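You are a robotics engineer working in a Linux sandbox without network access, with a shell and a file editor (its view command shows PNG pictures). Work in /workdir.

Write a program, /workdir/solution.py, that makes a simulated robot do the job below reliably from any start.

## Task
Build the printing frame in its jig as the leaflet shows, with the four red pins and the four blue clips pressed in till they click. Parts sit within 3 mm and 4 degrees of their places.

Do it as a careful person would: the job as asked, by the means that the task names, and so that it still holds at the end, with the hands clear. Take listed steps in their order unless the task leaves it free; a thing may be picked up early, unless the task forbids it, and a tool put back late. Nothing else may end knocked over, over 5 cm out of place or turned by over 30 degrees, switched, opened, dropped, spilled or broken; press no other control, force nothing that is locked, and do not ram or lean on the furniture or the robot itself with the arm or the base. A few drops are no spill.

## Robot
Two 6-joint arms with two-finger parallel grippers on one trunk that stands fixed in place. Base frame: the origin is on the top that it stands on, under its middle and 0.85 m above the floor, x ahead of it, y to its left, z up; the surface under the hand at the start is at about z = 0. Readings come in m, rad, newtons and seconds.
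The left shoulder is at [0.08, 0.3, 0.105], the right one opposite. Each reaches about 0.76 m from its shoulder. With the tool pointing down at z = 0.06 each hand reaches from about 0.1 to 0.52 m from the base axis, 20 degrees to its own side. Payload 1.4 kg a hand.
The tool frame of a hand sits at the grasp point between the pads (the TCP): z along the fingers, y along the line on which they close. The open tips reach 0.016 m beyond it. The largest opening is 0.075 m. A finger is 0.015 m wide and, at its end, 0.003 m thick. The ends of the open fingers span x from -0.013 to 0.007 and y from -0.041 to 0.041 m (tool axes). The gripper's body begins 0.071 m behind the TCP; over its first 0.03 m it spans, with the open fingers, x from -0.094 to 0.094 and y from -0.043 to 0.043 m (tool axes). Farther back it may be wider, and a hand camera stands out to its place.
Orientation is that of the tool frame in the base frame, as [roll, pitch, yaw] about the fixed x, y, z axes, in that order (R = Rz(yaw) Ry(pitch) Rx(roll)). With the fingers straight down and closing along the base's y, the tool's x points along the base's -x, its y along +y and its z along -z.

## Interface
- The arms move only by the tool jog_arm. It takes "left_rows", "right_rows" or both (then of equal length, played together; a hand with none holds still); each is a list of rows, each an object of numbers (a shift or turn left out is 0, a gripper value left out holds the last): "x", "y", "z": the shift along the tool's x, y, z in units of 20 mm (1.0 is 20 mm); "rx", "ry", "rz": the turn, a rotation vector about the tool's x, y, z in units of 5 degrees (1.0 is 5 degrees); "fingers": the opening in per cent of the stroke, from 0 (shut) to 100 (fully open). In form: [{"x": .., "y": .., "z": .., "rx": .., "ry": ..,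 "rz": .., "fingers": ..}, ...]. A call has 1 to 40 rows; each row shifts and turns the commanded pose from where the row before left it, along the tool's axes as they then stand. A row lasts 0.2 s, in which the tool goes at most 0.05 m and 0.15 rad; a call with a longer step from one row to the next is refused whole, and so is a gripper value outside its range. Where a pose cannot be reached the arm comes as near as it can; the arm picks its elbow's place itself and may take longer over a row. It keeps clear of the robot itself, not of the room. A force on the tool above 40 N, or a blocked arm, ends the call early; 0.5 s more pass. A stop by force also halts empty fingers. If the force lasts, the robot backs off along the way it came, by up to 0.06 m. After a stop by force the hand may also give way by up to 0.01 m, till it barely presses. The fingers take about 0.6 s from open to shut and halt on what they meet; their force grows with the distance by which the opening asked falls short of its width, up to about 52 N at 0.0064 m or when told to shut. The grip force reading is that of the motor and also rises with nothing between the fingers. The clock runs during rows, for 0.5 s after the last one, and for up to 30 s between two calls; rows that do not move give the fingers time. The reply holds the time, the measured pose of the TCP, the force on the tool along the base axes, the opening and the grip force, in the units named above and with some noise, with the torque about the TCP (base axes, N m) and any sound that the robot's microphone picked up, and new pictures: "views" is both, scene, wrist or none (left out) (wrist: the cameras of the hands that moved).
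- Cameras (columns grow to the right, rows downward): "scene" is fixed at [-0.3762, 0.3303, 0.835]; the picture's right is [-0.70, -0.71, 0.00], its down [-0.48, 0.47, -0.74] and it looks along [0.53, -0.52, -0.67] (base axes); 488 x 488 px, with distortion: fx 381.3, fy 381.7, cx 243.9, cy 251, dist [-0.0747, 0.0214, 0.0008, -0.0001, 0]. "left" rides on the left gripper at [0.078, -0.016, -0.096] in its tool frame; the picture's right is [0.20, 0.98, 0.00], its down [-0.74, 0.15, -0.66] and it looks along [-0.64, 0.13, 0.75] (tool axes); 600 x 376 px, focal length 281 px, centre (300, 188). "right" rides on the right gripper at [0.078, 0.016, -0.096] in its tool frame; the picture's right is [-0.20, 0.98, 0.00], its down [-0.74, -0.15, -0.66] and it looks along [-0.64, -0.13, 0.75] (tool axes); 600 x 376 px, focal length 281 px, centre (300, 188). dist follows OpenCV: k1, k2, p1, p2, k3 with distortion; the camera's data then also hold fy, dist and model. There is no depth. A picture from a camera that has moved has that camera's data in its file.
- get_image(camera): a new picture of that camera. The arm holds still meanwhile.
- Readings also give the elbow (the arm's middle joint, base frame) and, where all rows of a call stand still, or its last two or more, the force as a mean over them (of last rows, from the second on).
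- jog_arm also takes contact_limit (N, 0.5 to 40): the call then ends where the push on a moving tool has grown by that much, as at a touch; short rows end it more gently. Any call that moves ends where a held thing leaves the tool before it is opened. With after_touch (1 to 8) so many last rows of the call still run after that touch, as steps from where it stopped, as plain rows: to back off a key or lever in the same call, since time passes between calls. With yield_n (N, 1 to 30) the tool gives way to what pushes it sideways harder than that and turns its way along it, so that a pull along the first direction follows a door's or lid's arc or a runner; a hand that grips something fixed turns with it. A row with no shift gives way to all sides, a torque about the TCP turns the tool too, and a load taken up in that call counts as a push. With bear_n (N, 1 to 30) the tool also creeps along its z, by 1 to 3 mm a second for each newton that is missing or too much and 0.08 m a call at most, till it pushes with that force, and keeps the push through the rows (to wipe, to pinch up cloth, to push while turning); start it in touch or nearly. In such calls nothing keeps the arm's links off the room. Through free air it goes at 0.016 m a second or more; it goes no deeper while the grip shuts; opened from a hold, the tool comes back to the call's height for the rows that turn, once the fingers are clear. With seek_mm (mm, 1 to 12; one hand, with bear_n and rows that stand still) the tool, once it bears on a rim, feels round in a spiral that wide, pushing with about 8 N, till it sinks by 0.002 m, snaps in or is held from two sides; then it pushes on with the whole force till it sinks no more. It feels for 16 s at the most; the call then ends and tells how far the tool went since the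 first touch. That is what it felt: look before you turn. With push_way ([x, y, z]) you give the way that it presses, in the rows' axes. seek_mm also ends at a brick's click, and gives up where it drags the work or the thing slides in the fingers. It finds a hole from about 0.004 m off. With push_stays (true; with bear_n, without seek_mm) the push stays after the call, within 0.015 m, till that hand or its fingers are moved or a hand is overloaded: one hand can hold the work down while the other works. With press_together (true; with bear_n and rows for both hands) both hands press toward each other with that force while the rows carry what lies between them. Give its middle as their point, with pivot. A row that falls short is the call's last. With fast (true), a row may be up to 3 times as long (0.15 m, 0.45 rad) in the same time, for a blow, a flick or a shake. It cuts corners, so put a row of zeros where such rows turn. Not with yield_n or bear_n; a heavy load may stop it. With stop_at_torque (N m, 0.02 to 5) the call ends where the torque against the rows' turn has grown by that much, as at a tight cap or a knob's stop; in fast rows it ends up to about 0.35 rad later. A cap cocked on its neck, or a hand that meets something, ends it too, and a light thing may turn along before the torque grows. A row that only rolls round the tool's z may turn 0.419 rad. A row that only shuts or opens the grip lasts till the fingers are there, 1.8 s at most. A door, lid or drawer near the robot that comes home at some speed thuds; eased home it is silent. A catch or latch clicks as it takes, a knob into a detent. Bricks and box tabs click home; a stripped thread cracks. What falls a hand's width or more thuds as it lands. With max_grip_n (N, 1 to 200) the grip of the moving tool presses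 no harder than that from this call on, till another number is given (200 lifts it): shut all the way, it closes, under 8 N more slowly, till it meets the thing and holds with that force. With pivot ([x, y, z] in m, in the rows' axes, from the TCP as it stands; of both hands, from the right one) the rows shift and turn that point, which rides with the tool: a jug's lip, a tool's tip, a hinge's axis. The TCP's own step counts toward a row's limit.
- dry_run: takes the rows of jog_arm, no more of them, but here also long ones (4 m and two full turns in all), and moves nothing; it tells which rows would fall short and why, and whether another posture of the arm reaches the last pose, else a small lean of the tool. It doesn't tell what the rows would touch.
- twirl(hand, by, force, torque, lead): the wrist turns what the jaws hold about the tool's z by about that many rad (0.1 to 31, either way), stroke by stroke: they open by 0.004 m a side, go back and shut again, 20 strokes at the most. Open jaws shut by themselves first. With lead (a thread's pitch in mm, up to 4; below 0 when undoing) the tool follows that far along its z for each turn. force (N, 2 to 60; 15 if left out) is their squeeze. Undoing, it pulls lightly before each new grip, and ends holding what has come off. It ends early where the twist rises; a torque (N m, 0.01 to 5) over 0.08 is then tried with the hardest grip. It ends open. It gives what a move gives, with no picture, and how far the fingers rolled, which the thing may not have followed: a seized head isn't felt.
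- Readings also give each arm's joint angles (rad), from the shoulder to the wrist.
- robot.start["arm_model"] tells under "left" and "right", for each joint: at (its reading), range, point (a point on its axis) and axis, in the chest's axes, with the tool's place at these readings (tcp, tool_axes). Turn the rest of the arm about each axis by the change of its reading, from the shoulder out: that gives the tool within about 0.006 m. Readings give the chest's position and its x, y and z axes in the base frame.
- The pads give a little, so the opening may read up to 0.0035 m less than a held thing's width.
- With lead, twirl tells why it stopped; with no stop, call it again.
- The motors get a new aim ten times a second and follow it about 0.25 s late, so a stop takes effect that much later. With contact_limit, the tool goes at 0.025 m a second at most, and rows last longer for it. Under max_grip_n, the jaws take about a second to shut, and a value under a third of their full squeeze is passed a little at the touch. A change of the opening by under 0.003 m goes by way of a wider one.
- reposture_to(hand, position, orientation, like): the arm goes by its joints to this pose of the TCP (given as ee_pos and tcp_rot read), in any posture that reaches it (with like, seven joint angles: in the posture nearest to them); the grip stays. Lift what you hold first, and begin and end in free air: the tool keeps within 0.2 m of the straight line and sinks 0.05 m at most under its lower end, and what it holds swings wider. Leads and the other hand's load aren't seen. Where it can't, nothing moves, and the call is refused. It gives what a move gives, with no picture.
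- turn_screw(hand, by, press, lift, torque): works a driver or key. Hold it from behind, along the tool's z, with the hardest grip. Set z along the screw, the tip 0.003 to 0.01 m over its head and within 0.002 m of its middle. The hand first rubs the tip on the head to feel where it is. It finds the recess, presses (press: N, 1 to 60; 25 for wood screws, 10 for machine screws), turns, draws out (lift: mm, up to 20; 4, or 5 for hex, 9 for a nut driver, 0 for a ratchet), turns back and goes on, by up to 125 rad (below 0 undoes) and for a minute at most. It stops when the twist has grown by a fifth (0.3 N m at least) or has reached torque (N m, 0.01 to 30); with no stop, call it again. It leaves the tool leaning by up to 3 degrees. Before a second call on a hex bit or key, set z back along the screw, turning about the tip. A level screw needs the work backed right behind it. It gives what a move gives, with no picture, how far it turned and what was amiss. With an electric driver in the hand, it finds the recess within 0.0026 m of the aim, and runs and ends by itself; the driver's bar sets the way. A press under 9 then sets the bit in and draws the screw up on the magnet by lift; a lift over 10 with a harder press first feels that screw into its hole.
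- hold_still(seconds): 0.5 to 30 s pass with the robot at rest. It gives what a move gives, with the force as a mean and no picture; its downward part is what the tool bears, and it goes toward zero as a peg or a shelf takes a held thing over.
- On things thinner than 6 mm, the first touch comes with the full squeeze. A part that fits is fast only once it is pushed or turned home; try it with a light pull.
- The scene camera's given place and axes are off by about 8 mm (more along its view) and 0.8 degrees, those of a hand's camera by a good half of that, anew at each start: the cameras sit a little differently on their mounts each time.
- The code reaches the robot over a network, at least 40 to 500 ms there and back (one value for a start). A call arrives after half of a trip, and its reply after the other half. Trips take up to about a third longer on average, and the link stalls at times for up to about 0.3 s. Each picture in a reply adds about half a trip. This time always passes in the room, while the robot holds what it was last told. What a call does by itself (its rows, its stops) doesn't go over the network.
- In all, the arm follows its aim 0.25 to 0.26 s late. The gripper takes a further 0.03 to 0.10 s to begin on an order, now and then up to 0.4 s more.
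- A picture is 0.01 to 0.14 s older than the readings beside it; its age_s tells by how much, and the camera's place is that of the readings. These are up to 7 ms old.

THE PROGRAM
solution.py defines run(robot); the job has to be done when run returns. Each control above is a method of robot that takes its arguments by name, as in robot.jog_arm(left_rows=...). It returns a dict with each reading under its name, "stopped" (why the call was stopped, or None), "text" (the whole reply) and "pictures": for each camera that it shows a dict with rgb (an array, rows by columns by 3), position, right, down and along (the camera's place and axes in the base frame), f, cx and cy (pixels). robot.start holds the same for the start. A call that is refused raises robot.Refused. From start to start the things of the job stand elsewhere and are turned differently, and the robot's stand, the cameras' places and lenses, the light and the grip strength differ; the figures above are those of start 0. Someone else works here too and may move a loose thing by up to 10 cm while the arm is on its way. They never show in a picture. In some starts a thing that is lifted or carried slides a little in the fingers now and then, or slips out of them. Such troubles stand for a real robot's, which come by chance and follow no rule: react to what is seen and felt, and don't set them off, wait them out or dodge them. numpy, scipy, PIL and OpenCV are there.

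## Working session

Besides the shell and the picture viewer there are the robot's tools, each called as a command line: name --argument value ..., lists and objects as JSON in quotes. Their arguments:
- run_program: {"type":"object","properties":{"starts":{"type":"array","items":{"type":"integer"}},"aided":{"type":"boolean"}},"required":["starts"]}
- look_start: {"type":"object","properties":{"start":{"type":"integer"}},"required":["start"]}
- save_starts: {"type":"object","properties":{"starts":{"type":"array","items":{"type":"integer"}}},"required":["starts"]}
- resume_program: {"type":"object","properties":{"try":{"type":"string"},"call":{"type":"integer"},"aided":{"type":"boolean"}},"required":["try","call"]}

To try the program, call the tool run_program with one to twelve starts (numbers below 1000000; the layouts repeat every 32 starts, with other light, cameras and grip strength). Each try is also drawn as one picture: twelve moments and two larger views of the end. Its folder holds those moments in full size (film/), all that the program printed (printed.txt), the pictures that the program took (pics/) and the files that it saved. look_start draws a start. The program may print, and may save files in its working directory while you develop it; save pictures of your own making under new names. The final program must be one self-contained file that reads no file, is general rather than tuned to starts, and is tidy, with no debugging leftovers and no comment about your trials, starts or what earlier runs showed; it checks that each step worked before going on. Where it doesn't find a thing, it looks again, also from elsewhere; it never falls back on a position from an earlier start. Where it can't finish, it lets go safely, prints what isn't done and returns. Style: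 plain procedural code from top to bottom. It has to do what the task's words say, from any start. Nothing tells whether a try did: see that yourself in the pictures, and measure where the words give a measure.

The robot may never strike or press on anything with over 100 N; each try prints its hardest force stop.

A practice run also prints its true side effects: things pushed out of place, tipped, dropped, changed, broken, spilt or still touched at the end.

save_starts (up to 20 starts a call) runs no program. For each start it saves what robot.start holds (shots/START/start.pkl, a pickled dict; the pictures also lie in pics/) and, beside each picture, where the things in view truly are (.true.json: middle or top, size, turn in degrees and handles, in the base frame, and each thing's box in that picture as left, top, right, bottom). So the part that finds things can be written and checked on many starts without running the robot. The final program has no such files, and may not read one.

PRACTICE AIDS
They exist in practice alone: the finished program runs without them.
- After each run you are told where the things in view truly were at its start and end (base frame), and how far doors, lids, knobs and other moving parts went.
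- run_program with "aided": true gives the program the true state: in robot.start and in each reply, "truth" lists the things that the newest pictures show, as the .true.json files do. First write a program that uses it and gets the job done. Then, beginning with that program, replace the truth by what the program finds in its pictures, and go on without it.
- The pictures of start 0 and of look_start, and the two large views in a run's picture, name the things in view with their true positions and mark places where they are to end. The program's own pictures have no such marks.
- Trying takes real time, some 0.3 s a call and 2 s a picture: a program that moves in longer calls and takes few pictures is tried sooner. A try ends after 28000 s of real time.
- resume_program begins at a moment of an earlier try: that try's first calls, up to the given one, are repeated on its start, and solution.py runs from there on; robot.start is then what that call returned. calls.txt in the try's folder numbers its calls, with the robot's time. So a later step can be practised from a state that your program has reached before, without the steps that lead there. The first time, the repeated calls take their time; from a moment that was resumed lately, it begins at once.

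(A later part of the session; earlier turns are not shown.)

```bash
cd /workdir; cat src/20_arms.py src/25_motion.py
```

```text
# ---------------------------------------------------------------- the arms' geometry

# The elbow is kept more bent than it has to be, as a nearly straight arm follows its aims badly.
JOINT_RANGE = np.array([(-2.5, -1.5, 0.51, -1.52, 0.3, -2.045), (2.5, 2.0, 3.0, 1.52, 2.84, 2.045)])
JOINT_AXES = np.array([(0, 0, 1), (0, 1, 0), (0, 1, 0), (0, 1, 0), (-1, 0, 0), (0, 0, 1)])
FOOT, SHOULDER, UPPER_ARM, FOREARM = (0.06, 0.3), (0.02, 0, 0.105), 0.264, (-0.06, 0, 0.245)
WRIST, TCP, HAND_WEIGHT_AT = 0.074, (0.044, 0, 0.1663), (-0.035, 0, -0.09)
HAND_BALLS = np.array([(-23, 0, -38, 93), (97, -23, -83, 38), (-32, 0, -71, 105)]) * MM


def links(arm, joints):
    """The frame of each joint and, last, of the tool, in an arm without errors, for one or many postures."""
    steps = np.tile(np.eye(4), (*joints.shape[:-1], 7, 1, 1))
    steps[..., :3, 3] = (FOOT[0], FOOT[1] * arm.side, 0), SHOULDER, (0, 0, UPPER_ARM), FOREARM, (0, 0, WRIST), (0, 0, 0), TCP
    turns = JOINT_AXES * (joints - (0, 0, 0, 0, np.pi / 2, 0))[..., None]
    steps[..., :6, :3, :3] = Rotation.from_rotvec(turns.reshape(-1, 3)).as_matrix().reshape(*joints.shape, 3, 3)
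    return np.array(list(itertools.accumulate(np.moveaxis(steps, -3, 0), np.matmul)))


def jacobian(frames, point):
    axes = np.einsum("jab,jb->ja", frames[:6, :3, :3], JOINT_AXES)
    return np.vstack([np.cross(axes, point - frames[:6, :3, 3]).T, axes.T])


def plain_joints(arm, tool):
    """Joint angles of an arm without errors for one or many tool poses; nan out of reach."""
    wrist = tool[..., :3, 3] - tool[..., :3, :3] @ TCP - (FOOT[0], FOOT[1] * arm.side, 0)
    swing = np.arctan2(wrist[..., 1], wrist[..., 0])
    cos, sin = np.cos(swing)[..., None], np.sin(swing)[..., None]
    outward, sideways = cos * tool[..., 0, :3] + sin * tool[..., 1, :3], cos * tool[..., 1, :3] - sin * tool[..., 0, :3]
    pitch = np.arctan2(outward[..., 2], tool[..., 2, 2]) % (2 * np.pi)
    out = length(wrist[..., :2]) - SHOULDER[0] - WRIST * np.sin(pitch)
    up = wrist[..., 2] - SHOULDER[2] - WRIST * np.cos(pitch)
    forearm = length(FOREARM)
    with np.errstate(invalid="ignore"):
        bend = np.arccos((out ** 2 + up ** 2 - UPPER_ARM ** 2 - forearm ** 2) / (2 * UPPER_ARM * forearm))
    shoulder = np.arctan2(out, up) - np.arctan2(forearm * np.sin(bend), UPPER_ARM + forearm * np.cos(bend))
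    elbow = bend - np.arctan2(FOREARM[0], FOREARM[2])
    return np.stack([swing, shoulder, elbow, pitch - shoulder - elbow,
                     np.arccos(np.clip(-sideways[..., 2], -1, 1)),
                     np.arctan2(sideways[..., 0], sideways[..., 1])], axis=-1)


# What the readings miss, as usual value and spread: the foot's pose, the joints' zeros, their sag
# per metre of the hand's lever, their play, and the camera's pose on its mount.
AT_FOOT, ZERO, SAG, PLAY, MOUNT = (slice(k, k + 6) for k in range(0, 30, 6))
USUAL_ERRORS = np.array([(0, 0, 0, 0, -13, 0), (0, 0, 0, 0, 0, 0), (0, 22, 0, 120, 75, 4),
                         (-2.7, -1.2, 0, -1.3, -2.8, -1.8), (0, 0, 0, 0, 0, 0)]).ravel() * 1e-3
ERROR_SPREAD = np.array([(14, 14, 3, 5, 6, 1), (12, 10, 10, 45, 45, 45), (0.1, 6, 12, 25, 20, 5),
                         (0.4, 0.4, 0.4, 0.4, 0.4, 0.4), (3, 3, 7, 5, 5, 5)]).ravel() * 1e-3


def levers(arm, angles):
    """The lever of the hand's weight about each joint."""
    frames = links(arm, angles)
    return -jacobian(frames, placed(frames[-1], HAND_WEIGHT_AT))[2]


def joint_errors(arm, errors, readings, way):
    """What the readings lack of the true angles; way tells how each joint last turned."""
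    return errors[ZERO] + errors[SAG] * levers(arm, readings + errors[ZERO]) + errors[PLAY] * way


def foot_error(arm, errors):
    foot = pose((FOOT[0], FOOT[1] * arm.side, 0))
    return nudged(foot, errors[AT_FOOT]) @ inverse(foot)


def foot_of(arm):
    return np.array([FOOT[0], FOOT[1] * arm.side, 0]) + arm.errors[AT_FOOT][:3]


def true_tool(arm, errors, readings, way):
    return foot_error(arm, errors) @ links(arm, readings + joint_errors(arm, errors, readings, way))[-1]


def tool_of(arm):
    return true_tool(arm, arm.errors, arm.readings, arm.way)


def angles_of(arm):
    return arm.readings + joint_errors(arm, arm.errors, arm.readings, arm.way)


def angles_for(arm, tool):
    return plain_joints(arm, inverse(foot_error(arm, arm.errors)) @ tool)


def tool_at(arm, angles):
    return foot_error(arm, arm.errors) @ links(arm, angles)[-1]


def joint_room(arm, angles):
    """How far the tightest joint is from the end of its range; below zero out of reach."""
    readings = angles - arm.errors[ZERO]
    room = np.minimum(readings - JOINT_RANGE[0], JOINT_RANGE[1] - readings).min(-1)
    return np.nan_to_num(room, nan=-1.0)


def body_room(arm, angles):
    """About how far the hand is from where the robot halts it before a foot, a shoulder or the trunk."""
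    centres = placed(links(arm, np.nan_to_num(angles) - arm.errors[ZERO])[-1], HAND_BALLS[:, :3] * (1, arm.side, 1))
    x, y, z = np.moveaxis(centres, -1, 0)
    aside, shoulder_top = np.abs(np.abs(y) - FOOT[1]), np.where(y * arm.side > 0, 0.097, 0.4)
    foot, shoulder = (length(np.clip(np.stack(beyond, -1), 0, None)) for beyond in (
        (np.abs(x - 0.049) - 0.013, aside - 0.08, z - 0.038), (np.abs(x - 0.056), aside, z - shoulder_top)))
    return (np.min([foot, shoulder - 0.032, np.hypot(x + 0.007, y) + 0.006], 0) - HAND_BALLS[:, 3]).min(-1)


# ---------------------------------------------------------------- the hand's shape

STROKE, TIP = 75 * MM, 15 * MM
FINGER = np.array([(15, -3, 7.7, 2.5), (-13, -22, 8.2, 6.5), (-50, -46, 8.5, 25), (-64, -50, 9, 25)])
HAND_BODY = [box(-94, 12, -45, 45, -170, -64), box(12, 94, -35, 35, -125, -78)]


def finger_parts(gap):
    """Corners of the fingers' convex pieces in the tool frame, from FINGER's cuts (z, x, x, thickness)."""
    cuts = [np.array([(x, y, z) for x in (near, far) for y in (0, thick)]) * MM + (0, gap / 2, 0)
            for z, far, near, thick in FINGER]
    return [np.vstack(pair) * (1, side, 1) for pair in zip(cuts, cuts[1:]) for side in (1, -1)]


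def finger_cut(z):
    return [np.interp(-z, -FINGER[:, 0], column) for column in FINGER.T[1:]]


def finger_skin():
    """Points on the shut fingers, and the side toward which each opens."""
    points = []
    for z in np.r_[15:-13:-4, -13:-65:-10]:
        far, near, thick = finger_cut(z)
        points += [(x, y, z) for x in np.linspace(far, near, 4) for y in (0, thick)]
    return np.vstack([points, np.multiply(points, (1, -1, 1))]) * MM, np.repeat([1, -1], len(points))


def body_skin(margin=6 * MM):
    points = []
    for low, high in HAND_BODY:
        grid = np.array(list(itertools.product(*map(np.linspace, low - margin, high + margin, (8, 7, 3)))))
        points.append(grid[~within(grid, [(low, high)]) & (grid[:, 2] > low[2]) | (grid[:, 2] > high[2])])
    return np.vstack(points)


(FINGER_SKIN, FINGER_SIDE), BODY_SKIN = finger_skin(), body_skin()


def hand_skin(gaps):
    """Points on the hand in the tool frame, for one or many openings."""
    sides = np.r_[FINGER_SIDE, np.zeros(len(BODY_SKIN))][:, None] * (0, 0.5, 0)
    return np.vstack([FINGER_SKIN, BODY_SKIN]) + np.multiply.outer(gaps, sides)


def lowest(frames, points):
    """Height of the lowest of these points, for one or many poses of their frame."""
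    return (frames[..., 2, :3] @ points.T).min(-1) + frames[..., 2, 3]
# ---------------------------------------------------------------- moving

FRICTION = np.array([8, 2.5, 13, 21, 18, 15.5]) * 1e-3
FRICTION_PER_LEVER = np.array([0, 66, 18, 0, 0, 0]) * 1e-3
DROOP_PER_LEVER = np.array([0, -9, -13, 0, -38, 0]) * 1e-3
STIFFNESS = np.array([80, 80, 80, 10, 10, 10])
SMALLEST_TURN = np.array([0.8, 0.8, 0.8, 1.5, 1.5, 2.5]) * 1e-3
CLEAR_HEIGHT, CARRY_HEIGHT = 80 * MM, 66 * MM


def tool_reading(arm, reply):
    turn = Rotation.from_euler("xyz", reply[arm.name + "_tcp_rot"])
    return pose(reply[arm.name + "_ee_pos"], turn.as_rotvec())


def camera_reading(picture):
    turn = Rotation.from_matrix(np.column_stack([picture[k] for k in ("right", "down", "along")]))
    return pose(picture["position"], turn.as_rotvec())


def take_readings(arm, reply):
    arm.reply = reply
    arm.readings = plain_joints(arm, tool_reading(arm, reply))
    arm.gap = reply[arm.name + "_finger_gap"]
    arm.sounds += str(reply.get("heard") or "")
    arm.picture = (reply.get("pictures") or {}).get(arm.name)


def new_arm(robot, name):
    """aim is the joints' command, bias what it needs beyond their friction, load what the hand holds."""
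    arm = SimpleNamespace(robot=robot, name=name, side=1 if name == "left" else -1, errors=USUAL_ERRORS.copy(),
                          way=np.zeros(6), bias=np.zeros(6), load=None, grip=None, planned_grip=None,
                          picked_at=None, sounds="", parked=False, walls=None, setbacks=[])
    take_readings(arm, robot.start)
    arm.mount = inverse(tool_reading(arm, robot.start)) @ camera_reading(robot.start["pictures"][name])
    regain(arm)
    return arm


def lead(arm, angles):
    """How far the aim has to be ahead of the joints for them to go on turning."""
    lever = levers(arm, angles)
    return arm.bias + DROOP_PER_LEVER * lever + arm.way * (FRICTION + FRICTION_PER_LEVER * np.abs(lever))


def regain(arm):
    """Sets the command to where the arm stands, when it is not known."""
    reply, arm.aim = arm.reply, arm.readings
    try:
        take_readings(arm, arm.robot.reposture_to(hand=arm.name, position=reply[arm.name + "_ee_pos"],
                                                  orientation=reply[arm.name + "_tcp_rot"],
                                                  like=reply[arm.name + "_joint angles"]))
    except arm.robot.Refused:
        arm.aim = arm.readings + lead(arm, arm.readings)


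def send(arm, aims, opening=None, picture=False, rest=1, **options):
    """Plays joint aims as rows, one row each unless the step is too long. Raises Stuck if they are cut short.
    The fingers move once the hand is under way."""
    rows, frame, arm.parked = [], links(arm, arm.aim)[-1], False
    for begin, end in zip([arm.aim, *aims], aims):
        halves = np.array([links(arm, aim)[-1] for aim in np.linspace(begin, end, 3)])
        step = np.abs([between(*halves[:2]), between(*halves[1:])]).max(0) * 2
        for aim in np.linspace(begin, end, int(max(length(step[:3]) / 0.04, length(step[3:]) / 0.125)) + 2)[1:]:
            step, frame = between(frame, links(arm, aim)[-1]), links(arm, aim)[-1]
            rows.append(dict(zip(("x", "y", "z", "rx", "ry", "rz"), np.r_[step[:3] / 0.02, step[3:] / (5 * DEG)].tolist())))
    rows += [{"x": 0} for _ in range(rest)]
    if opening is not None:
        rows[len(rows) // 3]["fingers"] = float(np.clip(100 * opening / STROKE, 0, 100))
    for first in range(0, len(rows), 40):
        views = "wrist" if picture and first + 40 >= len(rows) else "none"
        take_readings(arm, arm.robot.jog_arm(**{arm.name + "_rows": rows[first:first + 40]}, views=views, **options))
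        trouble = arm.reply["stopped"] or ("short by" in arm.reply["text"] and "it could not follow")
        if trouble:
            harmless = not (arm.reply["stopped"] or len(aims) or picture)
            regain(arm)
            if not harmless:
                raise Stuck(f"the {arm.name} arm was stopped: {trouble}")
    arm.aim = aims[-1] if len(aims) else arm.aim


def drive(arm, path, free=True, **options):
    """Takes the joints through these true angles, each aimed ahead by its friction.

    A free move is one that should touch nothing: its error goes into the bias.
    """
    aims, here, turned = [arm.aim], angles_of(arm), np.zeros(6, bool)
    for angles in path:
        turning = np.abs(angles - here) > SMALLEST_TURN
        arm.way, here = np.where(turning, np.sign(angles - here), arm.way), np.where(turning, angles, here)
        readings = here - joint_errors(arm, arm.errors, here - arm.errors[ZERO], arm.way)
        aims.append(np.where(turning, np.clip(readings + lead(arm, here), *JOINT_RANGE), aims[-1]))
        turned |= turning
    send(arm, aims[1:], **options)
    if free:
        arm.bias = np.clip(arm.bias + 0.25 * turned * np.clip(here - angles_of(arm), -0.015, 0.015), -0.02, 0.02)


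def eased(count):
    return (1 - np.cos(np.linspace(0, np.pi, count + 1)[1:])) / 2


def line(arm, begin, end, pace=12 * MM):
    """True angles along the straight line between two tool poses, as far as it can be reached."""
    step = between(begin, end)
    way = max(length(step[:3]), 0.2 * length(step[3:]))
    if way < 0.1 * MM:
        return []
    path = angles_for(arm, np.array([nudged(begin, step * share) for share in eased(int(way / pace) + 2)]))
    return list(itertools.takewhile(lambda angles: joint_room(arm, angles) > -0.06, path))


def lines(arm, tools, pace):
    """True angles from where the tool is, straight through each of these poses."""
    return [angles for pair in zip([tool_of(arm), *tools], tools) for angles in line(arm, *pair, pace)]


def miss(arm, tool):
    """How far the worst point of the load, or else of the fingertips, is from where this tool pose would have it.
    Height counts half."""
    points = placed(arm.grip, arm.load.shape.corners) if arm.load else box_corners(box(-15, 15, -15, 15, 0, 15))
    return length((placed(tool, points) - placed(tool_of(arm), points)) * (1, 1, 0.5)).max()


def settle(arm, tool, within, tries, free=True):
    for _ in range(tries):
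        if miss(arm, tool) < within:
            break
        drive(arm, lines(arm, [tool], 6 * MM), free)


def arrive(arm, tool, path, leeway, free=True, **options):
    """Follows a path to a tool pose and makes sure that the hand has got there."""
    drive(arm, path, free, **options)
    settle(arm, tool, 1.2 * MM, 3, free)
    if miss(arm, tool) > leeway:
        raise Stuck(f"something is in the way of the {arm.name} hand")


def bulk(arm):
    """Points on the hand and on what it holds, in the tool frame."""
    points = hand_skin(arm.gap)
    return np.vstack([points, placed(arm.grip, arm.load.shape.skin)]) if arm.load else points


def lifted_clear(arm, angles, points, floor):
    """These angles, or the like with the tool raised until none of the points is under the floor's map."""
    for _ in range(30):
        tool = tool_at(arm, angles)
        lack = clash(floor, tool, points)
        if lack < 0.5 * MM:
            break
        higher = angles_for(arm, raised(tool, min(lack, 10 * MM)))
        angles = higher if joint_room(arm, higher) > 0.02 else angles - (0, 0.02, 0, 0, 0, 0)
    return angles


def crossing(arm, begin, end, points, floor):
    """A way between two postures above the floor, bowed in or out as far as the walls and the robot's body ask."""
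    shares = eased(int(np.abs((end - begin) * (2, 2, 2, 1, 1, 1)).max() / (0.07 if arm.load else 0.1)) + 2)[:, None]
    walls, tried = widened(arm.walls, 12), []
    for bow in (0, -0.2, 0.2, -0.4, 0.4, -0.7):
        path = begin + (end - begin) * shares + bow * np.sin(np.pi * shares) * (0, 1, -1.35, 0.35, 0, 0)
        path = np.array([lifted_clear(arm, angles, points, floor) for angles in path])
        depth = np.maximum(clash(walls, tool_at(arm, path), points), 15 * MM - body_room(arm, path))
        tried.append((np.clip(depth, 0, 0.03).sum() + 0.05 * abs(bow), list(path)))
        if depth.max() < 0:
            break
    return min(tried, key=lambda t: t[0])[1]


def travel(arm, tool, **options):
    """Up, across and down to a tool pose."""
    points, goal = bulk(arm), angles_for(arm, tool)
    if joint_room(arm, goal) < 0:
        raise Stuck(f"the {arm.name} arm cannot reach")
    floor = np.clip(widened(arm.walls, 12) + 18 * MM, CARRY_HEIGHT if arm.load else CLEAR_HEIGHT, CLEAR_HEIGHT + 6 * MM)
    begin, end = (lifted_clear(arm, angles, points, floor) for angles in (angles_of(arm), goal))
    path = lines(arm, [tool_at(arm, begin)], 20 * MM) + crossing(arm, begin, end, points, floor)
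    drive(arm, path + line(arm, tool_at(arm, end), tool), **options)


def park(arm):
    if not arm.parked:
        travel(arm, tool_at(arm, np.array([1.3 * arm.side, 0.1, 1.35, 1.3, np.pi / 2, 0])))
        arm.parked = True


def make_way(job, arm):
    """Parks the other arm. A stop of one arm also resets the command of the parked one."""
    for other in job.arms:
        if other is not arm:
            park(other)
    if arm.parked:
        regain(arm)
```

```bash
cd /workdir; cat src/30_edges.py src/32_search.py src/35_looking.py
```

```text
# ---------------------------------------------------------------- fitting shapes to pictures

def project(view, points):
    """Pixel (as an array index) and depth of points in the base frame."""
    local = (points - view.camera[:3, 3]) @ view.camera[:3, :3]
    depth = np.maximum(local[..., 2], 1e-3)
    return local[..., :2] / depth[..., None] * view.focal + view.centre, depth


def in_picture(view, pixels, border):
    size = np.array(view.rgb.shape[1::-1])
    return ((pixels > border) & (pixels < size - 1 - border)).all(-1)


def sample(image, pixels):
    grid = pixels.astype(np.float32)
    return np.float32(cv2.remap(image, grid[..., 0], grid[..., 1], cv2.INTER_LINEAR, borderMode=cv2.BORDER_REPLICATE))


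def hidden(eye, points, frame, solids, grow):
    """Which points lie behind one of the convex solids, each grown by so much."""
    back = inverse(frame)
    eye, rays = placed(back, eye), placed(back, points) - placed(back, eye)
    result = np.zeros(len(points), bool)
    for walls in solids:
        slope = rays @ walls[:, :3].T + 1e-12
        reach = (grow - walls[:, 3] - walls[:, :3] @ eye) / slope
        enter = np.where(slope < 0, reach, 0).max(1)
        result |= enter < np.where(slope > 0, reach, 1).min(1)
    return result


def round_outline(view, frame, body):
    """Points on a round body's outline, with the outline's direction, in the body's frame."""
    pixels, _ = project(view, placed(frame, body))
    ring = cv2.convexHull(pixels.astype(np.float32), returnPoints=False)[:, 0]
    loop = np.r_[ring, ring[0]]
    way = np.r_[0, np.cumsum(length(np.diff(pixels[loop], axis=0)))]
    marks = np.linspace(0, way[-1], int(np.clip(way[-1] / 3, 10, 60)), endpoint=False)
    points, ahead, behind = (np.column_stack([np.interp(marks + lead, way, c, period=way[-1]) for c in body[loop].T])
                             for lead in (0, 0.7, -0.7))
    return points, ahead - behind, body.mean(0) - points


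def visible_edges(view, shape, frame, others):
    """Edge samples that the view should show: points in the part's frame, normals in the picture,
    the change of colour that is expected along these, and whether they run across the part.

    On the outline that change is toward the part's own colour; within it, upper faces are the brighter ones.
    """
    eye = view.camera[:3, 3]
    points, inward, normals = shape.rims.transpose(1, 0, 2)
    sight, along = placed(inverse(frame), eye) - points, np.cross(normals, inward)
    facing = ((normals * sight).sum(1) > 0.12 * length(sight)) & ~(shape.is_dot & (length(sight) > 0.2))
    groups = [[values[facing] for values in (points, along, inward, normals @ frame[2, :3] > 0.6,
                                             shape.is_dot, shape.is_dot | (np.abs(along[:, 0]) < 0.999))]]
    for number, body in enumerate(shape.rounds):
        points, along, inward = round_outline(view, frame, body)
        groups.append([points, along, inward, *(np.full(len(points), flag) for flag in (False, False, number > 0))])
    points, along, inward, upward, is_dot, across = (np.concatenate(values) for values in zip(*groups))
    world = placed(frame, points)
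    pixels, depth = project(view, world)
    along, inward = (project(view, placed(frame, points + w / (length(w)[:, None] + 1e-12) * 1e-4))[0] - pixels
                     for w in (along, inward))
    normals = along[:, ::-1] * (1, -1) / (length(along)[:, None] + 1e-12)
    normals *= np.sign((normals * inward).sum(1))[:, None]
    seen = in_picture(view, pixels, 3) & (depth > 0.03)
    seen[seen] = ~hidden(eye, world[seen], frame, shape.solids, -0.1 * MM)
    seen[seen] = ~hidden(eye, world[seen], view.tool, view.hand, 1.2 * MM)
    near = [other for other in others if length(middle(other) - frame[:3, 3]) < other.shape.size + shape.size + 0.05]
    for other in near:
        seen[seen] = ~hidden(eye, world[seen], other.pose, other.shape.solids, -0.1 * MM)
    beyond = placed(view.camera, np.c_[(pixels - normals - view.centre) / view.focal, np.ones(len(points))])[seen]
    inner = np.zeros(len(points), bool)
    for other_pose, solids in [(frame, shape.solids)] + [(o.pose, o.shape.solids) for o in near if o.shape.key == shape.key]:
        inner[seen] |= hidden(eye, beyond, other_pose, solids, 0)
    used = seen & (~inner | upward)
    keys = np.where((inner & ~is_dot)[used, None], (1, 1, 1), shape.key)
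    return points[used], normals[used], keys / length(keys)[:, None], across[used]


def edges_of_pieces(view, shape, frame, others):
    """The visible edges of all of a shape's pieces, in the shape's frame."""
    pieces, edges = [SimpleNamespace(shape=piece, pose=frame @ offset) for piece, offset in shape.pieces], []
    for piece, (_, offset) in zip(pieces, shape.pieces):
        points, *rest = visible_edges(view, piece.shape, piece.pose, [*(p for p in pieces if p is not piece), *others])
        edges.append((placed(offset, points), *rest))
    return [np.concatenate(values) for values in zip(*edges)]


def find_edges(view, pixels, normals, keys, reach):
    """How far along each normal the nearest strong change of the expected kind lies, in pixels,
    its trust (0 to 1), and how much of it is a rise in brightness (-1 to 1)."""
    steps = np.arange(-np.ceil(reach) - 1.5, np.ceil(reach) + 1.6, 0.5)
    line = pixels[:, None] + normals[:, None] * steps[:, None]
    side = normals[:, None, ::-1] * (1, -1)
    profile = sum(sample(view.rgb, line + s * side) for s in (-1.2, 0, 1.2)) / 3
    change, steps = (profile[:, 4:] - profile[:, :-4]) / 2, steps[2:-2]
    rise, wanted = length(change), np.einsum("nsc,nc->ns", change, keys)
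    shade = np.sqrt(np.clip(160 / (profile[:, 2:-2].max(2) + 1), 1, 3))
    worth = np.minimum(rise, 5 * wanted) * shade
    peak = (rise[:, 1:-1] >= rise[:, :-2]) & (rise[:, 1:-1] > rise[:, 2:])
    score = np.where(peak, np.sqrt(np.clip(worth[:, 1:-1], 0, 40)), 0) * np.exp(-(steps[1:-1] / reach) ** 2)
    rows, best = np.arange(len(rise)), score.argmax(1) + 1
    before, top, after = (rise[rows, best + k] for k in (-1, 0, 1))
    fine = np.clip((after - before) / np.maximum(2 * top - before - after, 1e-3) / 2, -0.5, 0.5)
    trust = np.clip((worth[rows, best] - 3) / 7, 0, 1) * (score.max(1) > 0)
    return steps[best] + 0.5 * fine, trust, change[rows, best].mean(1) * 3 ** 0.5 / (top + 1e-3)


def edge_terms(view, frame, edges, shift, reach):
    """Misfit of each edge sample, its trust, and its slopes: for a step of the part, glare, a shift of the picture."""
    points, normals, keys, _ = edges
    pixels, depth = project(view, placed(frame, points))
    misfit, trust, brighter = find_edges(view, pixels + shift, normals, keys, reach)
    lean = -(normals * (pixels - view.centre)).sum(1)
    pull = np.c_[normals * view.focal, lean] / depth[:, None] @ view.camera[:3, :3].T @ frame[:3, :3]
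    return misfit + normals @ shift, trust, np.c_[pull, np.cross(points, pull), -brighter], normals


def fit(shape, views, guess, doubt, reach=8, others=()):
    """Fits a shape's edges to the views. doubt is the spread round the guess, in the shape's axes or as columns.

    The result has the pose, its information matrix, the number of edge samples that were found
    where they belong (hits) and their share of those that should show, along and across (quality). Several views may
    each be shifted by their slack, as the camera's pose is not known exactly.
    """
    frame, step = guess, np.zeros(7 + 2 * len(views))
    slacks = [view.slack if len(views) > 1 else 0.001 for view in views]
    prior = np.diag(1 / np.r_[np.ones(6), 0.3, np.repeat(slacks, 2)] ** 2)
    prior[:6, :6] = np.linalg.inv(doubt @ doubt.T if doubt.ndim == 2 else np.diag(doubt ** 2))
    for turn, width in enumerate(np.r_[np.geomspace(max(reach, 2), 2, 5), 2, 2]):
        if turn % 2 == 0:
            edges = [edges_of_pieces(view, shape, frame, others) for view in views]
        terms = []
        for k, view in enumerate(views):
            if len(edges[k][0]):
                misfit, trust, slope, normals = edge_terms(view, frame, edges[k], step[7 + 2 * k:9 + 2 * k], width)
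                terms.append((misfit, trust, np.c_[slope, np.kron(np.eye(len(views))[k], normals)]))
        if not terms:
            return SimpleNamespace(pose=guess, information=np.zeros((6, 6)), hits=0, quality=0.0)
        misfit, trust, slope = (np.concatenate(t) for t in zip(*terms))
        step[:6] = 0
        pull = prior[:, :6] @ between(frame, guess)
        for scale in width * np.array([0.8, 0.5, 0.3, 0.25]):
            weight = trust / (1 + ((misfit - slope @ step) / scale) ** 2) ** 2 / (0.5 * width) ** 2
            information = slope.T @ (slope * weight[:, None])
            step = np.linalg.solve(information + prior, slope.T @ (weight * misfit) + pull)
        frame = nudged(frame, step)
    hit, across = trust * (np.abs(misfit - slope @ step) < 0.9), np.concatenate([e[3] for e in edges])
    quality = np.sqrt(np.prod([(hit[group].sum() + 3 * hit.mean()) / (group.sum() + 3) for group in (across, ~across)]))
    shared = information[:6, 6:] @ np.linalg.solve((information + prior)[6:, 6:], information[6:, :6])
    return SimpleNamespace(pose=frame, information=information[:6, :6] - shared, hits=hit.sum(), quality=quality)
# ---------------------------------------------------------------- searching by colour

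CELL = 2.5 * MM


def likeness(view, colour):
    """How well each pixel has a colour, from 0 to 1."""
    hue, leeway, palest, deepest, strength = colour
    hsv = cv2.cvtColor(cv2.GaussianBlur(np.float32(view.rgb), (0, 0), 0.55), cv2.COLOR_RGB2HSV)
    off, saturation = np.abs((hsv[..., 0] - hue + 180) % 360 - 180), hsv[..., 1]
    return np.clip(np.min([2 - 1.5 * off / leeway, 0.5 + (saturation - palest) / 0.1,
                           0.5 + (deepest - saturation) / 0.1, saturation * hsv[..., 2] / strength], 0), 0, 1)


def unblocked(view):
    """1 where the picture is not taken up by the hand."""
    height, width = view.rgb.shape[:2]
    pixels = np.stack(np.meshgrid(np.arange(2, width, 5), np.arange(2, height, 5)), -1)
    rays = np.c_[(pixels.reshape(-1, 2) - view.centre) / view.focal, np.ones(pixels.size // 2)]
    blocked = hidden(view.camera[:3, 3], placed(view.camera, rays), view.tool, view.hand, 1.5 * MM)
    return cv2.resize(np.uint8(~blocked).reshape(pixels.shape[:2]), (width, height))


def unexplained(view, parts):
    """0 where the picture shows one of these parts, else 1."""
    mask = np.ones(view.rgb.shape[:2], np.float32)
    for body in (placed(part.pose, body) for part in parts for body in part.shape.bodies):
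        pixels, depth = project(view, body)
        if depth.min() > 0.03:
            cv2.fillConvexPoly(mask, cv2.convexHull(np.int32(pixels)), 0)
    return cv2.erode(mask, np.ones((5, 5)))


def from_above(views, colour, level, area, known=()):
    """A map of the area at this height: toward 1 where the views show the colour other than on known parts,
    -1 where they do not, 0 if unseen."""
    xs, ys = (np.arange(low, high, CELL) for low, high in area.T)
    points = np.stack(np.meshgrid(xs, ys, [level], indexing="ij"), -1)[:, :, 0]
    total, weights = np.zeros(points.shape[:2]), np.full(points.shape[:2], 0.02)
    for view in views:
        pixels, depth = project(view, points)
        steepness = (view.camera[2, 3] - level) / length(points - view.camera[:3, 3])
        weight = sample(view.unblocked, pixels) * in_picture(view, pixels, 1) * (depth > 0.03) * steepness ** 4
        total += weight * (2 * sample(likeness(view, colour) * unexplained(view, known), pixels) - 1)
        weights += weight
    return np.float32(total / weights)


def patches_like(ground, area, size, fringe, count):
    """The places (score, x, y, yaw) where the map best shows a rectangle of this size with a bare fringe."""
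    half = int((length(size) / 2 + fringe) / CELL) + 1
    offsets = np.stack(np.meshgrid(*[np.arange(-half, half + 1) * CELL] * 2, indexing="ij"), -1)
    yaws = np.linspace(0, np.pi, int(np.clip(3 * (size[0] - size[1]) / CELL / 2, 1, 48)), endpoint=False)
    best, turn = np.full(ground.shape, -1, np.float32), np.zeros(ground.shape)
    for yaw in yaws:
        outside = (np.abs(offsets @ flat_pose(0, 0, 0, yaw)[:2, :2]) - np.array(size) / 2).max(-1)
        inner, outer = outside < 0, (outside > CELL) & (outside < CELL + fringe)
        kernel = np.float32(inner / inner.sum() - outer / outer.sum()) / 2
        score = cv2.filter2D(ground, -1, kernel, borderType=cv2.BORDER_CONSTANT)
        best, turn = np.maximum(best, score), np.where(score > best, yaw, turn)
    found = []
    for _ in range(count):
        row, column = np.unravel_index(best.argmax(), best.shape)
        found.append((best[row, column], *(area[0] + CELL * np.array([row, column])), turn[row, column]))
        along = 0.4 * (size[0] - size[1]) / CELL * np.array([np.sin(found[-1][3]), np.cos(found[-1][3])])
        ends = [tuple(np.rint((column, row) + side * along).astype(int).tolist()) for side in (1, -1)]
        cv2.line(best, *ends, -1, int(1.3 * size[1] / CELL))
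    return found


def best_views(views, part, count):
    """The views of one arm that show most of a part, and largest."""
    points = placed(part.pose, 0.8 * part.shape.corners + 0.2 * part.shape.corners.mean(0))
    worth = []
    for view in views:
        pixels, depth = project(view, points)
        shown = sample(view.unblocked, pixels[None])[0] * in_picture(view, pixels, 3) * (depth > 0.03)
        steepness = view.camera[2, 3] / length(points - view.camera[:3, 3])
        worth.append((shown * steepness / length(points - view.camera[:3, 3])).mean())
    ranked = [views[k] for k in np.argsort(worth)[::-1] if worth[k] > max(0.3, 0.35 * max(worth))]
    return [view for view in ranked if view.side == ranked[0].side][:count]


def landmark(kind):
    """The point of a part that shows best from above."""
    return np.array([0, 0, 27 * MM]) if kind == "pin" else SHAPES[kind].middle


def ways_to_lie(kind, x, y, yaw, ground):
    """Poses in which a part may lie round this point of the map, the likely ones first."""
    turns = {"long bar": [(0, 0), (0, np.pi)], "short bar": [(0, 0), (0, np.pi)],
             "clip": [(0, 0), (25 * DEG, 0), (-25 * DEG, 0)],
             "pin": [(0, 0), (np.pi, 0)] + [(roll * DEG, spin * DEG) for roll, step in ((90, 18), (55, 60))
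                                            for spin in range(0, 360, step)]}.get(kind, [(0, 0)])
    shape, poses = SHAPES[kind], []
    for roll, spin in turns:
        frame = flat_pose(0, 0, 0, yaw + spin) @ pose(turn=(roll, 0, 0))
        frame[:2, 3] = np.array([x, y]) - placed(frame, landmark(kind))[:2]
        poses.append(raised(frame, ground - lowest(frame, shape.corners)))
    return poses


def overlap(one, other):
    """Whether two parts would take up the same room."""
    points = placed(inverse(other.pose) @ one.pose, 0.7 * one.shape.corners + 0.3 * one.shape.middle)
    points = np.vstack([points, (points + points[::-1]) / 2, (points + points.mean(0)) / 2])
    return any((points @ walls[:, :3].T + walls[:, 3]).max(1).min() < -2 * MM for walls in other.shape.solids)


def is_good(seen, quality=0.6, hits=15):
    return seen.quality > quality and seen.hits > hits


def credit(kind, seen):
    """A fit's quality, less for a pin that neither stands nor lies."""
    return seen.quality - 0.15 * (kind == "pin" and 0.35 < abs(seen.pose[2, 2]) < 0.94)


def tidied(kind, frame):
    """A roll that is too small to be measured is taken as none. A pin's x is taken level, as it is round."""
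    if kind != "pin":
        roll, top = np.arcsin(frame[2, 1]), np.array([0, 0, SHAPES[kind].middle[2] * 1.6])
        return frame @ pose(top, (-roll, 0, 0)) @ pose(-top) if abs(roll) < 4 * DEG and kind != "mesh" else frame
    axis, head = frame[:3, 2], placed(frame, landmark(kind))
    lean = pose(turn=(tilt_of(frame), 0, 0)) if tilt_of(frame) > 4 * DEG else np.eye(4)
    return pose(head, (0, 0, np.arctan2(axis[0], -axis[1]) * (tilt_of(frame) > 4 * DEG))) @ lean @ pose(-landmark(kind))


def best_fit(kind, views, guesses, doubt, reach, others, enough=0.85):
    """The best fit from several guesses. The two likeliest are fitted anew, a bar also shifted along itself or turned."""
    fits, changes = [], [(0, 0)]
    if "bar" in kind:
        changes += [(9, 0), (-9, 0), (0, 6), (0, -6), (20, 0), (-20, 0), (33, 0), (-33, 0)]
    for _ in range(2):
        for guess in guesses:
            fits.append(fit(SHAPES[kind], views, guess, doubt, reach, others))
            if fits[-1].quality > enough:
                return fits[-1]
        likely = [seen.pose for seen in sorted(fits, key=lambda seen: -seen.hits)[:2] if seen.hits > 6]
        guesses = [frame @ flat_pose(shift * MM, 0, 0, turn * DEG) for shift, turn in changes for frame in likely]
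    return max(fits, key=lambda seen: credit(kind, seen))


def locate(kind, views, guesses, others):
    """The best fit to all the views, begun from each of the first few alone."""
    fits, doubt = [], KINDS[kind].doubt
    for view in views[:3]:
        fits.append(fit(SHAPES[kind], views, best_fit(kind, [view], guesses, doubt, 9, others).pose, doubt, 9, others))
        if credit(kind, fits[-1]) > 0.8:
            break
    return max(fits, key=lambda seen: credit(kind, seen), default=None)


def find_parts(job, views, kind, grounds):
    """New parts of a kind that the views show lying at about these heights, the surest first."""
    facts, others, spots, found = KINDS[kind], [job.jig, *job.parts], [], []
    support = widened(np.maximum(relief(others), BOARD), 4)
    same_colour = [part for part in job.parts if KINDS[part.kind].colour == facts.colour]
    for ground, level in itertools.product(grounds, facts.levels):
        colours = from_above(views, facts.colour, ground + level, WORK_AREA, same_colour)
        spots += [(*spot, ground) for spot in patches_like(colours, WORK_AREA, facts.patch, 6 * MM, 2 * facts.count + 4)]
    for score, x, y, yaw, ground in sorted(spots, reverse=True):
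        alike = stock(job, kind) + [part for quality, part in found if quality > 0.8]
        if score < 0.2 or job.arms[0].walls[cells(np.array([x, y]))] > 0.04 or any(
                length(middle(part)[:2] - (x, y)) < 15 * MM for part in alike):
            continue
        guesses = ways_to_lie(kind, x, y, yaw, ground)
        if clash(support, guesses[0], SHAPES[kind].skin) > -10 * MM:
            seen = locate(kind, best_views(views, new_part(kind, guesses[0]), 4), guesses, others)
            if seen and is_good(seen) and clash(support, seen.pose, SHAPES[kind].skin) > -7 * MM:
                found.append((seen.quality, new_part(kind, tidied(kind, seen.pose))))
    kept = []
    for _, part in sorted(found, key=lambda f: -f[0]):
        if not any(overlap(part, other) for other in kept + others):
            kept.append(part)
    return kept


def board_heights(views):
    """A map of the ground, which is raised where the green boards lie."""
    green = cv2.morphologyEx(np.uint8(from_above(views, GREEN, BOARD, WORK_AREA) > 0.2), cv2.MORPH_OPEN, np.ones((3, 3)))
    green = cv2.morphologyEx(green, cv2.MORPH_CLOSE, np.ones((19, 19)))
    return cv2.resize(np.float32(green * BOARD), MAP_X.shape[::-1], interpolation=cv2.INTER_NEAREST)
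# ---------------------------------------------------------------- looking

def camera_on(arm, errors):
    return nudged(arm.mount, errors[MOUNT])


def aim_view(arm, view):
    """Gives a view the poses that follow from the arm's calibration as it now stands."""
    view.tool = true_tool(arm, arm.errors, view.readings, view.way)
    view.camera = view.tool @ camera_on(arm, arm.errors)
    return view


def developed(view):
    """Marks where a view shows the hand, and smooths the picture and takes out its colour cast, as the hand is grey."""
    view.unblocked = unblocked(view)
    grey = np.median(view.rgb[cv2.erode(1 - view.unblocked, np.ones((41, 41))) > 0] + 3.0, axis=0)
    view.rgb = cv2.convertScaleAbs(cv2.GaussianBlur(view.rgb * np.clip(grey.mean() / grey, 0.85, 1.15), (0, 0), 0.6))
    return view


def look(arm):
    """The picture that came with the last move, or else a new one."""
    if arm.picture is None:
        send(arm, [], picture=True)
    picture, arm.picture = arm.picture, None
    hand = [walls_of(points) for points in finger_parts(arm.gap) + [box_corners(HAND_BODY[0])]]
    return developed(aim_view(arm, SimpleNamespace(
        rgb=picture["rgb"], focal=picture["f"], centre=np.array([picture["cx"], picture["cy"]]) - 0.5,
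        slack=1.5, side=arm.side, readings=arm.readings, way=arm.way, hand=hand)))


def viewpoints(arm, target, distances, above_centre=0.3):
    """Reachable tool poses that show the target above the fingers, their angles and the sight's slant."""
    slants = [(0, 0)] + [(slant * DEG, side) for slant in (15, 30, 45, 58) for side in np.arange(12) * np.pi / 6]
    grid = np.array([(*s, spin, d) for s in slants for spin in np.arange(18) * np.pi / 9 for d in distances])
    slant, side, spin, distance = grid.T
    sight = Rotation.from_euler("ZYZ", np.c_[side, np.pi - slant, spin])
    cameras = np.tile(np.eye(4), (len(grid), 1, 1))
    cameras[:, :3, :3] = (sight * Rotation.from_rotvec((-above_centre, 0, 0))).as_matrix()
    cameras[:, :3, 3] = target - sight.apply((0, 0, 1)) * distance[:, None]
    tools = cameras @ inverse(camera_on(arm, arm.errors))
    angles = angles_for(arm, tools)
    good = (joint_room(arm, angles) > 0.06) & (np.abs(angles[:, 4] - np.pi / 2) < 0.8) & (tools[:, 2, 2] < -0.4)
    good[good] = clash(np.maximum(widened(arm.walls, 25), CLEAR_HEIGHT), tools[good], bulk(arm)) < 0
    good &= body_room(arm, angles) > 25 * MM
    if not good.any():
        raise Stuck(f"the {arm.name} arm has no place to look from")
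    return tools[good], angles[good], slant[good]


def sight_worth(cameras, points):
    """How well each camera pose shows each point past the shut fingers: 1 from straight above and near."""
    rays = points - cameras[..., None, :3, 3]
    across, down, depth = np.moveaxis(rays @ cameras[..., :3, :3], -1, 0)
    across, down = np.abs(across) / np.maximum(depth, 0.01), down / np.maximum(depth, 0.01)
    shown = (across < 1) & (np.abs(down) < 0.6) & (across > 0.62 * down + 0.17)
    return shown * (rays[..., 2] / length(rays)) ** 2 * np.minimum(1, 0.3 / length(rays)) ** 2


def look_at(arm, target, distance, avoid=()):
    """Looks at a point from as steeply above as the arm can, and from elsewhere than the views to avoid."""
    tools, angles, slant = viewpoints(arm, target, distance * np.array([0.75, 1, 1.2, 1.5, 2]))
    eyes = (tools @ camera_on(arm, arm.errors))[:, :3, 3]
    cost = slant + 2 * np.abs(np.log(length(eyes - target) / distance)) + 0.1 * length(angles - angles_of(arm))
    for view in avoid:
        cost += 1.5 * np.exp(-(length(eyes - view.camera[:3, 3]) / (0.4 * distance)) ** 2)
    travel(arm, tools[cost.argmin()], opening=0 if arm.load is None else None, picture=True)
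    return look(arm)


# ---------------------------------------------------------------- calibration on the jig

def camera_slopes(arm, view):
    """How the view's camera moves, in its own axes, for one spread of each error."""
    def camera(errors):
        return true_tool(arm, errors, view.readings, view.way) @ camera_on(arm, errors)
    here = camera(arm.errors)
    return np.array([between(here, camera(arm.errors + step)) for step in np.diag(ERROR_SPREAD) * 0.01]).T / 0.01


def carried_over(frame):
    """Turns a small step in the axes of a pose's parent into the same step in the pose's axes."""
    back = frame[:3, :3].T
    return np.block([[back, back @ np.cross(frame[:3, 3], np.eye(3))], [np.zeros((3, 3)), back]])


def adjust(arm, sightings, jig, jig_doubt):
    """Fits the arm's errors, and the jig's place on the table, to all the arm's sightings of the jig."""
    noise = np.diag(np.array([0.3, 0.3, 0.3, 1.2, 1.2, 1.2]) ** 2) * 1e-6
    for _ in range(3):
        information = np.eye(33)
        pull = np.r_[(USUAL_ERRORS - arm.errors) / ERROR_SPREAD, 0, 0, 0]
        for view, seen, certainty in sightings:
            expected = inverse(aim_view(arm, view).camera) @ jig.pose
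            carry = carried_over(expected)
            slope = np.c_[-carry @ camera_slopes(arm, view), np.eye(6)[:, [0, 1, 5]] * jig_doubt]
            weight = np.linalg.inv(np.linalg.inv(certainty / 4 + np.eye(6)) + carry @ noise @ carry.T)
            misfit = between(expected, seen)
            if len(sightings) > 3:
                weight /= 1 + misfit @ weight @ misfit / 40
            information += slope.T @ weight @ slope
            pull += slope.T @ weight @ misfit
        step = np.linalg.solve(information, pull)
        arm.errors = arm.errors + step[:30] * ERROR_SPREAD
        jig.pose = nudged(jig.pose, np.eye(6)[:, [0, 1, 5]] @ (step[30:] * jig_doubt))


def plate_guesses(views, count):
    area = np.array([(0.02, -0.65), (0.62, 0.35)])
    found = patches_like(from_above(views, BROWN, PLATE * MM, area), area, (0.29, 0.23), 12 * MM, count)
    return [flat_pose(x, y, 0, yaw) for score, x, y, yaw in found if score > 0.2]


def sight_jig(view, guess):
    """The jig's pose in a view of an arm that may still be far off, or None."""
    doubt, best = np.array([0.015, 0.015, 0.015, 0.06, 0.06, 0.08]), None
    starts = [guess] + [nudged(g, (0, 0, 0, 0, 0, np.pi * (g[:3, 0] @ guess[:3, 0] < 0))) for g in plate_guesses([view], 1)]
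    for start, reach in itertools.product(starts, (0, 12, 30)):
        rough = fit(SHAPES["plate"], [view], start, doubt, reach).pose if reach else start
        seen = fit(SHAPES["jig"], [view], rough, doubt, 8)
        if best is None or seen.hits > best.hits:
            best = seen
        if best.quality > 0.8:
            break
    return best if best.quality > 0.6 and best.hits > 90 else None


def find_jig(job, arm):
    views = []
    for x, y in 2 * [(0.3, -0.17), (0.3, -0.3), (0.3, -0.05)]:
        views.append(look_at(arm, np.array([x, y, 0]), 0.33, views))
        for guess in plate_guesses(views, 2):
            seen = sight_jig(views[-1], guess)
            if seen:
                job.jig = job.work = new_part("jig", flat_pose(*seen.pose[:2, 3], 0, yaw_of(seen.pose)))
                return
    raise Stuck("the jig was not found")


def calibrate(job, arm, jig_doubt):
    """Looks at the jig from postures that differ as much as can be, and fits the arm's errors to what it sees."""
    sightings, postures = [], [angles_of(arm)]
    stops = np.array([body.mean(0) for body in SHAPES["jig"].bodies[:-1]])
    for _ in range(16):
        tools, angles, slant = viewpoints(arm, job.jig.pose[:3, 3], (0.24, 0.28, 0.32, 0.37), 0.25)
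        shown = (sight_worth(tools @ camera_on(arm, arm.errors), placed(job.jig.pose, stops)) > 0).sum(1)
        fresh = np.min([length((angles - posture) * (1, 1, 1, 2, 2, 0.7)) for posture in postures], 0)
        best = np.argmax(fresh - 0.4 * np.clip(9 - shown, 0, None) - 3 * np.clip(slant - 46 * DEG, 0, None))
        postures.append(angles[best])
        travel(arm, tools[best], opening=0, picture=True)
        view = look(arm)
        seen = sight_jig(view, job.jig.pose)
        if seen:
            sightings.append((view, inverse(view.camera) @ seen.pose, seen.information))
            adjust(arm, sightings, job.jig, jig_doubt)
        if len(sightings) == 8:
            return [aim_view(arm, view) for view, _, _ in sightings]
    raise Stuck(f"the {arm.name} arm could not be calibrated on the jig")
```

```bash
cd /workdir; cat x2.py; echo ----; cat x6.py; echo ----; cat devrun.py; echo ----; cat build.py ed.py tf.sh tt.py
```

```text
def run(robot):
    robot=Rec(robot)
    try:
        job=new_job(robot); survey(job); checkpoint(job,'survey'); carry_on(robot,job)
    finally: save_log()
----
def _letgo(arm,shove=(),_f=let_go):
    def y(): return [([round(c*1e3) for c in t['centre']],t['tilt'],[round(z*1e3) for z in t['foot_top_z']]) for t in truth(DEV.last,'yellow')]
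    if len(shove): tr('MESH held',y())
    _f(arm,shove)
    if len(shove): tr('MESH free',y())
let_go=_letgo
def run(robot):
    robot=Rec(robot)
    try:
        job=new_job(robot); survey(job); checkpoint(job,'survey')
        try:
            for kind in PLACES:
                seats=seats_for(job,kind)
                while seats:
                    fill_seat(job,seats)
                    if kind=='mesh':
                        for k in range(3):
                            part=stock(job,'mesh')[0]; part.home=False
                            for a in job.arms: a.setbacks.append(tool_of(a))
                            try: move_part(job,part,seats[0]); job.arms[0].setbacks.append(job.arms[0].picked_at)
                            except Stuck: pass
                            part.seat=None; fill_seat(job,seats)
                        for a in job.arms: a.setbacks=[]
                    seats=seats[1:]; checkpoint(job,kind,seats)
            press_again(job)
        except (Stuck,robot.Refused) as e: print('GAVE UP',e)
        finish(job)
    finally: save_log()
----
"""dev helpers appended to the built program"""
import pickle,time,sys,os,copy
np.set_printoptions(precision=4,suppress=True,linewidth=200)
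DEV=SimpleNamespace(n=0,t=0,log=[],f=None,last=None,view=None,stuck=0,cap=14)
def tr(*a):
    if DEV.f is None: DEV.f=open('trace.txt','w')
    print('%d %.0fs'%(DEV.n,DEV.t),*a,file=DEV.f,flush=True)
def mm(v,d=1): return ' '.join('%.*f'%(d,x*1000) for x in np.ravel(v))
def st(v): return mm(v[:3])+' | '+' '.join('%.1f'%(x/DEG) for x in v[3:])
class Rec:
    def __init__(s,robot): s.r=robot; s.start=robot.start; s.Refused=robot.Refused
    def __getattr__(s,n):
        if n=='r' or n.startswith('__'): raise AttributeError(n)
        def f(**k):
            r=getattr(s.r,n)(**k); DEV.n+=1; DEV.t=r.get('t',DEV.t); DEV.last=r
            DEV.log.append(('call',DEV.n,n,k,{a:b for a,b in r.items() if a!='pictures'}))
            if r.get('stopped'): tr('STOPPED',r['stopped'])
            for a in r:
                if 'hear' in a: tr('SOUND',r[a])
            if 'short by' in r['text']: tr('SHORT',[l for l in r['text'].split('\n') if 'short by' in l][0][-110:])
            return r
        return f
def save_log(): pickle.dump(DEV.log,open('log.pkl','wb'))
def slim(job):
    j=copy.copy(job); j.arms=[copy.copy(a) for a in job.arms]
    for a in j.arms: a.robot=None; a.picture=None; a.reply=None; a.walls=None
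    j.ground=np.packbits(job.ground>0) if job.ground is not None else None
    return j
class P(pickle.Pickler):
    def persistent_id(s,o):
        if isinstance(o,SimpleNamespace) and hasattr(o,'pieces'): return [k for k,v in SHAPES.items() if v is o][0]
class U(pickle.Unpickler):
    def persistent_load(s,k): return SHAPES[k]
def checkpoint(job,tag,extra=None):
    P(open('ck_%d.pkl'%DEV.n,'wb')).dump((slim(job),extra)); tr('CHECKPOINT',tag)
def unpack(path):
    job,extra=U(open(path,'rb')).load()
    job.ground=np.float32(np.unpackbits(job.ground)[:MAP_X.size].reshape(MAP_X.shape)*BOARD)
    for a in job.arms: a.walls=walls_round(job.jig.pose[:2,3],job.arms); a.__dict__.setdefault("setbacks",[])
    job.__dict__.setdefault('work',job.jig)
    for a in job.arms: a.__dict__.setdefault('sounds','')
    for p in job.parts: p.__dict__.setdefault('home',bool(p.seat))
    return job,extra
def restore(robot,path):
    job,extra=unpack(path); DEV.n=int(path.split('_')[-1][:-4])
    for a in job.arms: a.robot=robot; take_readings(a,robot.start); regain(a); a.bias*=0; a.picture=None
    return job,extra
def wrap(name,after):
    f=globals()[name]
    def g(*a,**k):
        r=f(*a,**k); after(r,*a,**k); return r
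    globals()[name]=g
def _look(v,arm):
    v.n=DEV.n; v.name=arm.name; v.gap=arm.gap
    DEV.log.append(('view',DEV.n,arm.name,dict(tool=v.tool,camera=v.camera,gap=arm.gap,readings=v.readings,way=v.way,focal=v.focal,centre=v.centre)))
def _refit(s,job,views,part,guess,*a,**k):
  tr('  fit',part.kind,'pic',*[v.n for v in views],'q%.2f/%d'%(s.quality,s.hits),st(between(guess,s.pose)))
  for view in views:
    DEV.log.append(('fit',view.n,view.name,dict(kind=part.kind,guess=guess,pose=s.pose,tool=view.tool,camera=view.camera,doubt=a[0],q=s.quality,others=[(o.kind,o.pose) for o in others_than(job,part)])))
def _drive(r,arm,path,*a,**k):
    if len(path): tr('  drive',arm.name[0],len(path),'err',st(between(tool_at(arm,path[-1]),tool_of(arm))),'dq',mm(angles_of(arm)-path[-1],0),'bias',mm(arm.bias,0),'way',''.join('-0+'[int(w)+1] for w in arm.way))
def _plan(c,job,part,seats,arms):
    g=c.grasp; tr('plan',part.kind,mm(middle(part),0),'tilt %.0f'%(tilt_of(part.pose)/DEG),c.arm.name,'cost %.1f'%c.cost,'skew %.0f'%(length(between(g.pose,g.held)[3:])/DEG),'tooltilt %.0f'%(180-tilt_of(part.pose@g.pose)/DEG),'open',mm(g.opening,0),len(c.goals))
wrap('look',_look); wrap('refit',_refit); wrap('drive',_drive); wrap('plan',_plan)
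wrap('measure_grip',lambda r,job,arm,view: tr('  grip gap',mm(arm.gap),'mid',mm(placed(arm.grip,arm.load.shape.middle))))
wrap('sight_goal',lambda t,job,arm,goal: tr('  at',st(between(t,tool_of(arm)@arm.grip))))
wrap('sits',lambda r,kind,place,frame,*a: tr('sits',kind,r,st(between(place,frame))))
wrap('plan_press',lambda r,job,part: tr('press',r[0].name,'tilt %.0f'%(180-tilt_of(r[1])/DEG)))
wrap('best_goal',lambda g,job,arm,seats,c: tr('goal',mm(g.pose[:3,3],0),'seat' if g.seat else 'station'))
def _send(r,arm,aims,**k):
    if k.get('rest')==2: tr('  push',mm(tool_of(arm)[:3,3]),arm.reply[arm.name+'_force'])
wrap('send',_send)
def _init(s,*a):
    Exception.__init__(s,*a); tr('STUCK',*a); DEV.stuck+=1
    if DEV.stuck>DEV.cap: print('too many:',*a); raise SystemExit
Stuck.__init__=_init
wrap('survey',lambda r,job: [tr('found',p.kind,mm(middle(p),0),'yaw %.0f tilt %.0f'%(yaw_of(p.pose)/DEG,tilt_of(p.pose)/DEG)) for p in [job.jig]+job.parts])
wrap('sight_jig',lambda s,view,guess: tr('  jig',view.n,s and 'q%.2f/%d '%(s.quality,s.hits)+st(between(guess,s.pose))))
wrap('calibrate',lambda r,job,arm,d: tr('errors',*[mm(arm.errors[s],0)+' /' for s in(AT_FOOT,ZERO,MOUNT)]))
def truth(reply,name): return [t for t in reply.get('truth',[]) if name in t['name']]

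def carry_on(robot,job,seats=None,until=None):
    try:
        for kind in PLACES:
            done=sum(p.home for p in stock(job,kind))
            if done==KINDS[kind].count: continue
            if not seats or seats[0].kind!=kind: seats=seats_for(job,kind)[done:]
            while seats:
                fill_seat(job,seats); seats=seats[1:]; checkpoint(job,kind,seats)
            if kind==until: break
        else: press_again(job)
    except (Stuck,robot.Refused) as e: print('GAVE UP',e)
    finish(job)
----
import glob,sys
s='\n\n'.join(open(f).read().rstrip()+'\n' for f in sorted(glob.glob('/workdir/src/[0-8]*.py')))
for f in sys.argv[1:]: s+='\n\n'+open(f).read()
open('/workdir/solution.py','w').write(s); compile(s,'solution.py','exec')
def sub(p,*pairs):
    p=p if '.' in p else __import__('glob').glob('/workdir/src/%s*'%p)[0]
    s=open(p).read()
    for a,b in pairs:
        assert a in s,(p,a); s=s.replace(a,b)
    open(p,'w').write(s)
def cut(p,a,b,new):
    p=p if '.' in p else __import__('glob').glob('/workdir/src/%s*'%p)[0]
    s=open(p).read(); i=s.index(a); j=s.index(b,i) if b else len(s); open(p,'w').write(s[:i]+new+s[j:])
#!/bin/bash
# tf.sh RUN [from] [to] : short trace
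grep -v " drive\|  jig\|found\|fit jig\|fit frame\|grip gap\|  fit\|push" runs/*$1/trace.txt | awk -v a=${2:-0} -v b=${3:-9999} '$1>=a && $1<=b' | cut -c1-${W:-110}
# python3 tt.py run word [from to] : truth changes of things whose name has the word
import pickle,sys,glob
run=glob.glob('runs/*'+sys.argv[1])[0]; a,b=(int(x) for x in (sys.argv[3:5] or (0,9999)))
last={}
for e in pickle.load(open(run+'/log.pkl','rb')):
    if e[0]=='call' and e[4].get('truth') and a<=e[1]<=b:
        s=[(t['name'].split()[0][:5],*[round(x*1000) for x in t['centre']],'yaw',t.get('yaw'),'tilt',t.get('tilt'),'foot',round(t.get('foot_top_z',[0])[0]*1000)) for t in e[4]['truth'] if any(w in t['name'] for w in sys.argv[2].split(',')) and 'board' not in t['name']]
        n=[x for x in s if x not in last]
        for x in n: last[x]=1
        if n: print(e[1],' ; '.join(' '.join(map(str,x)) for x in n))
```

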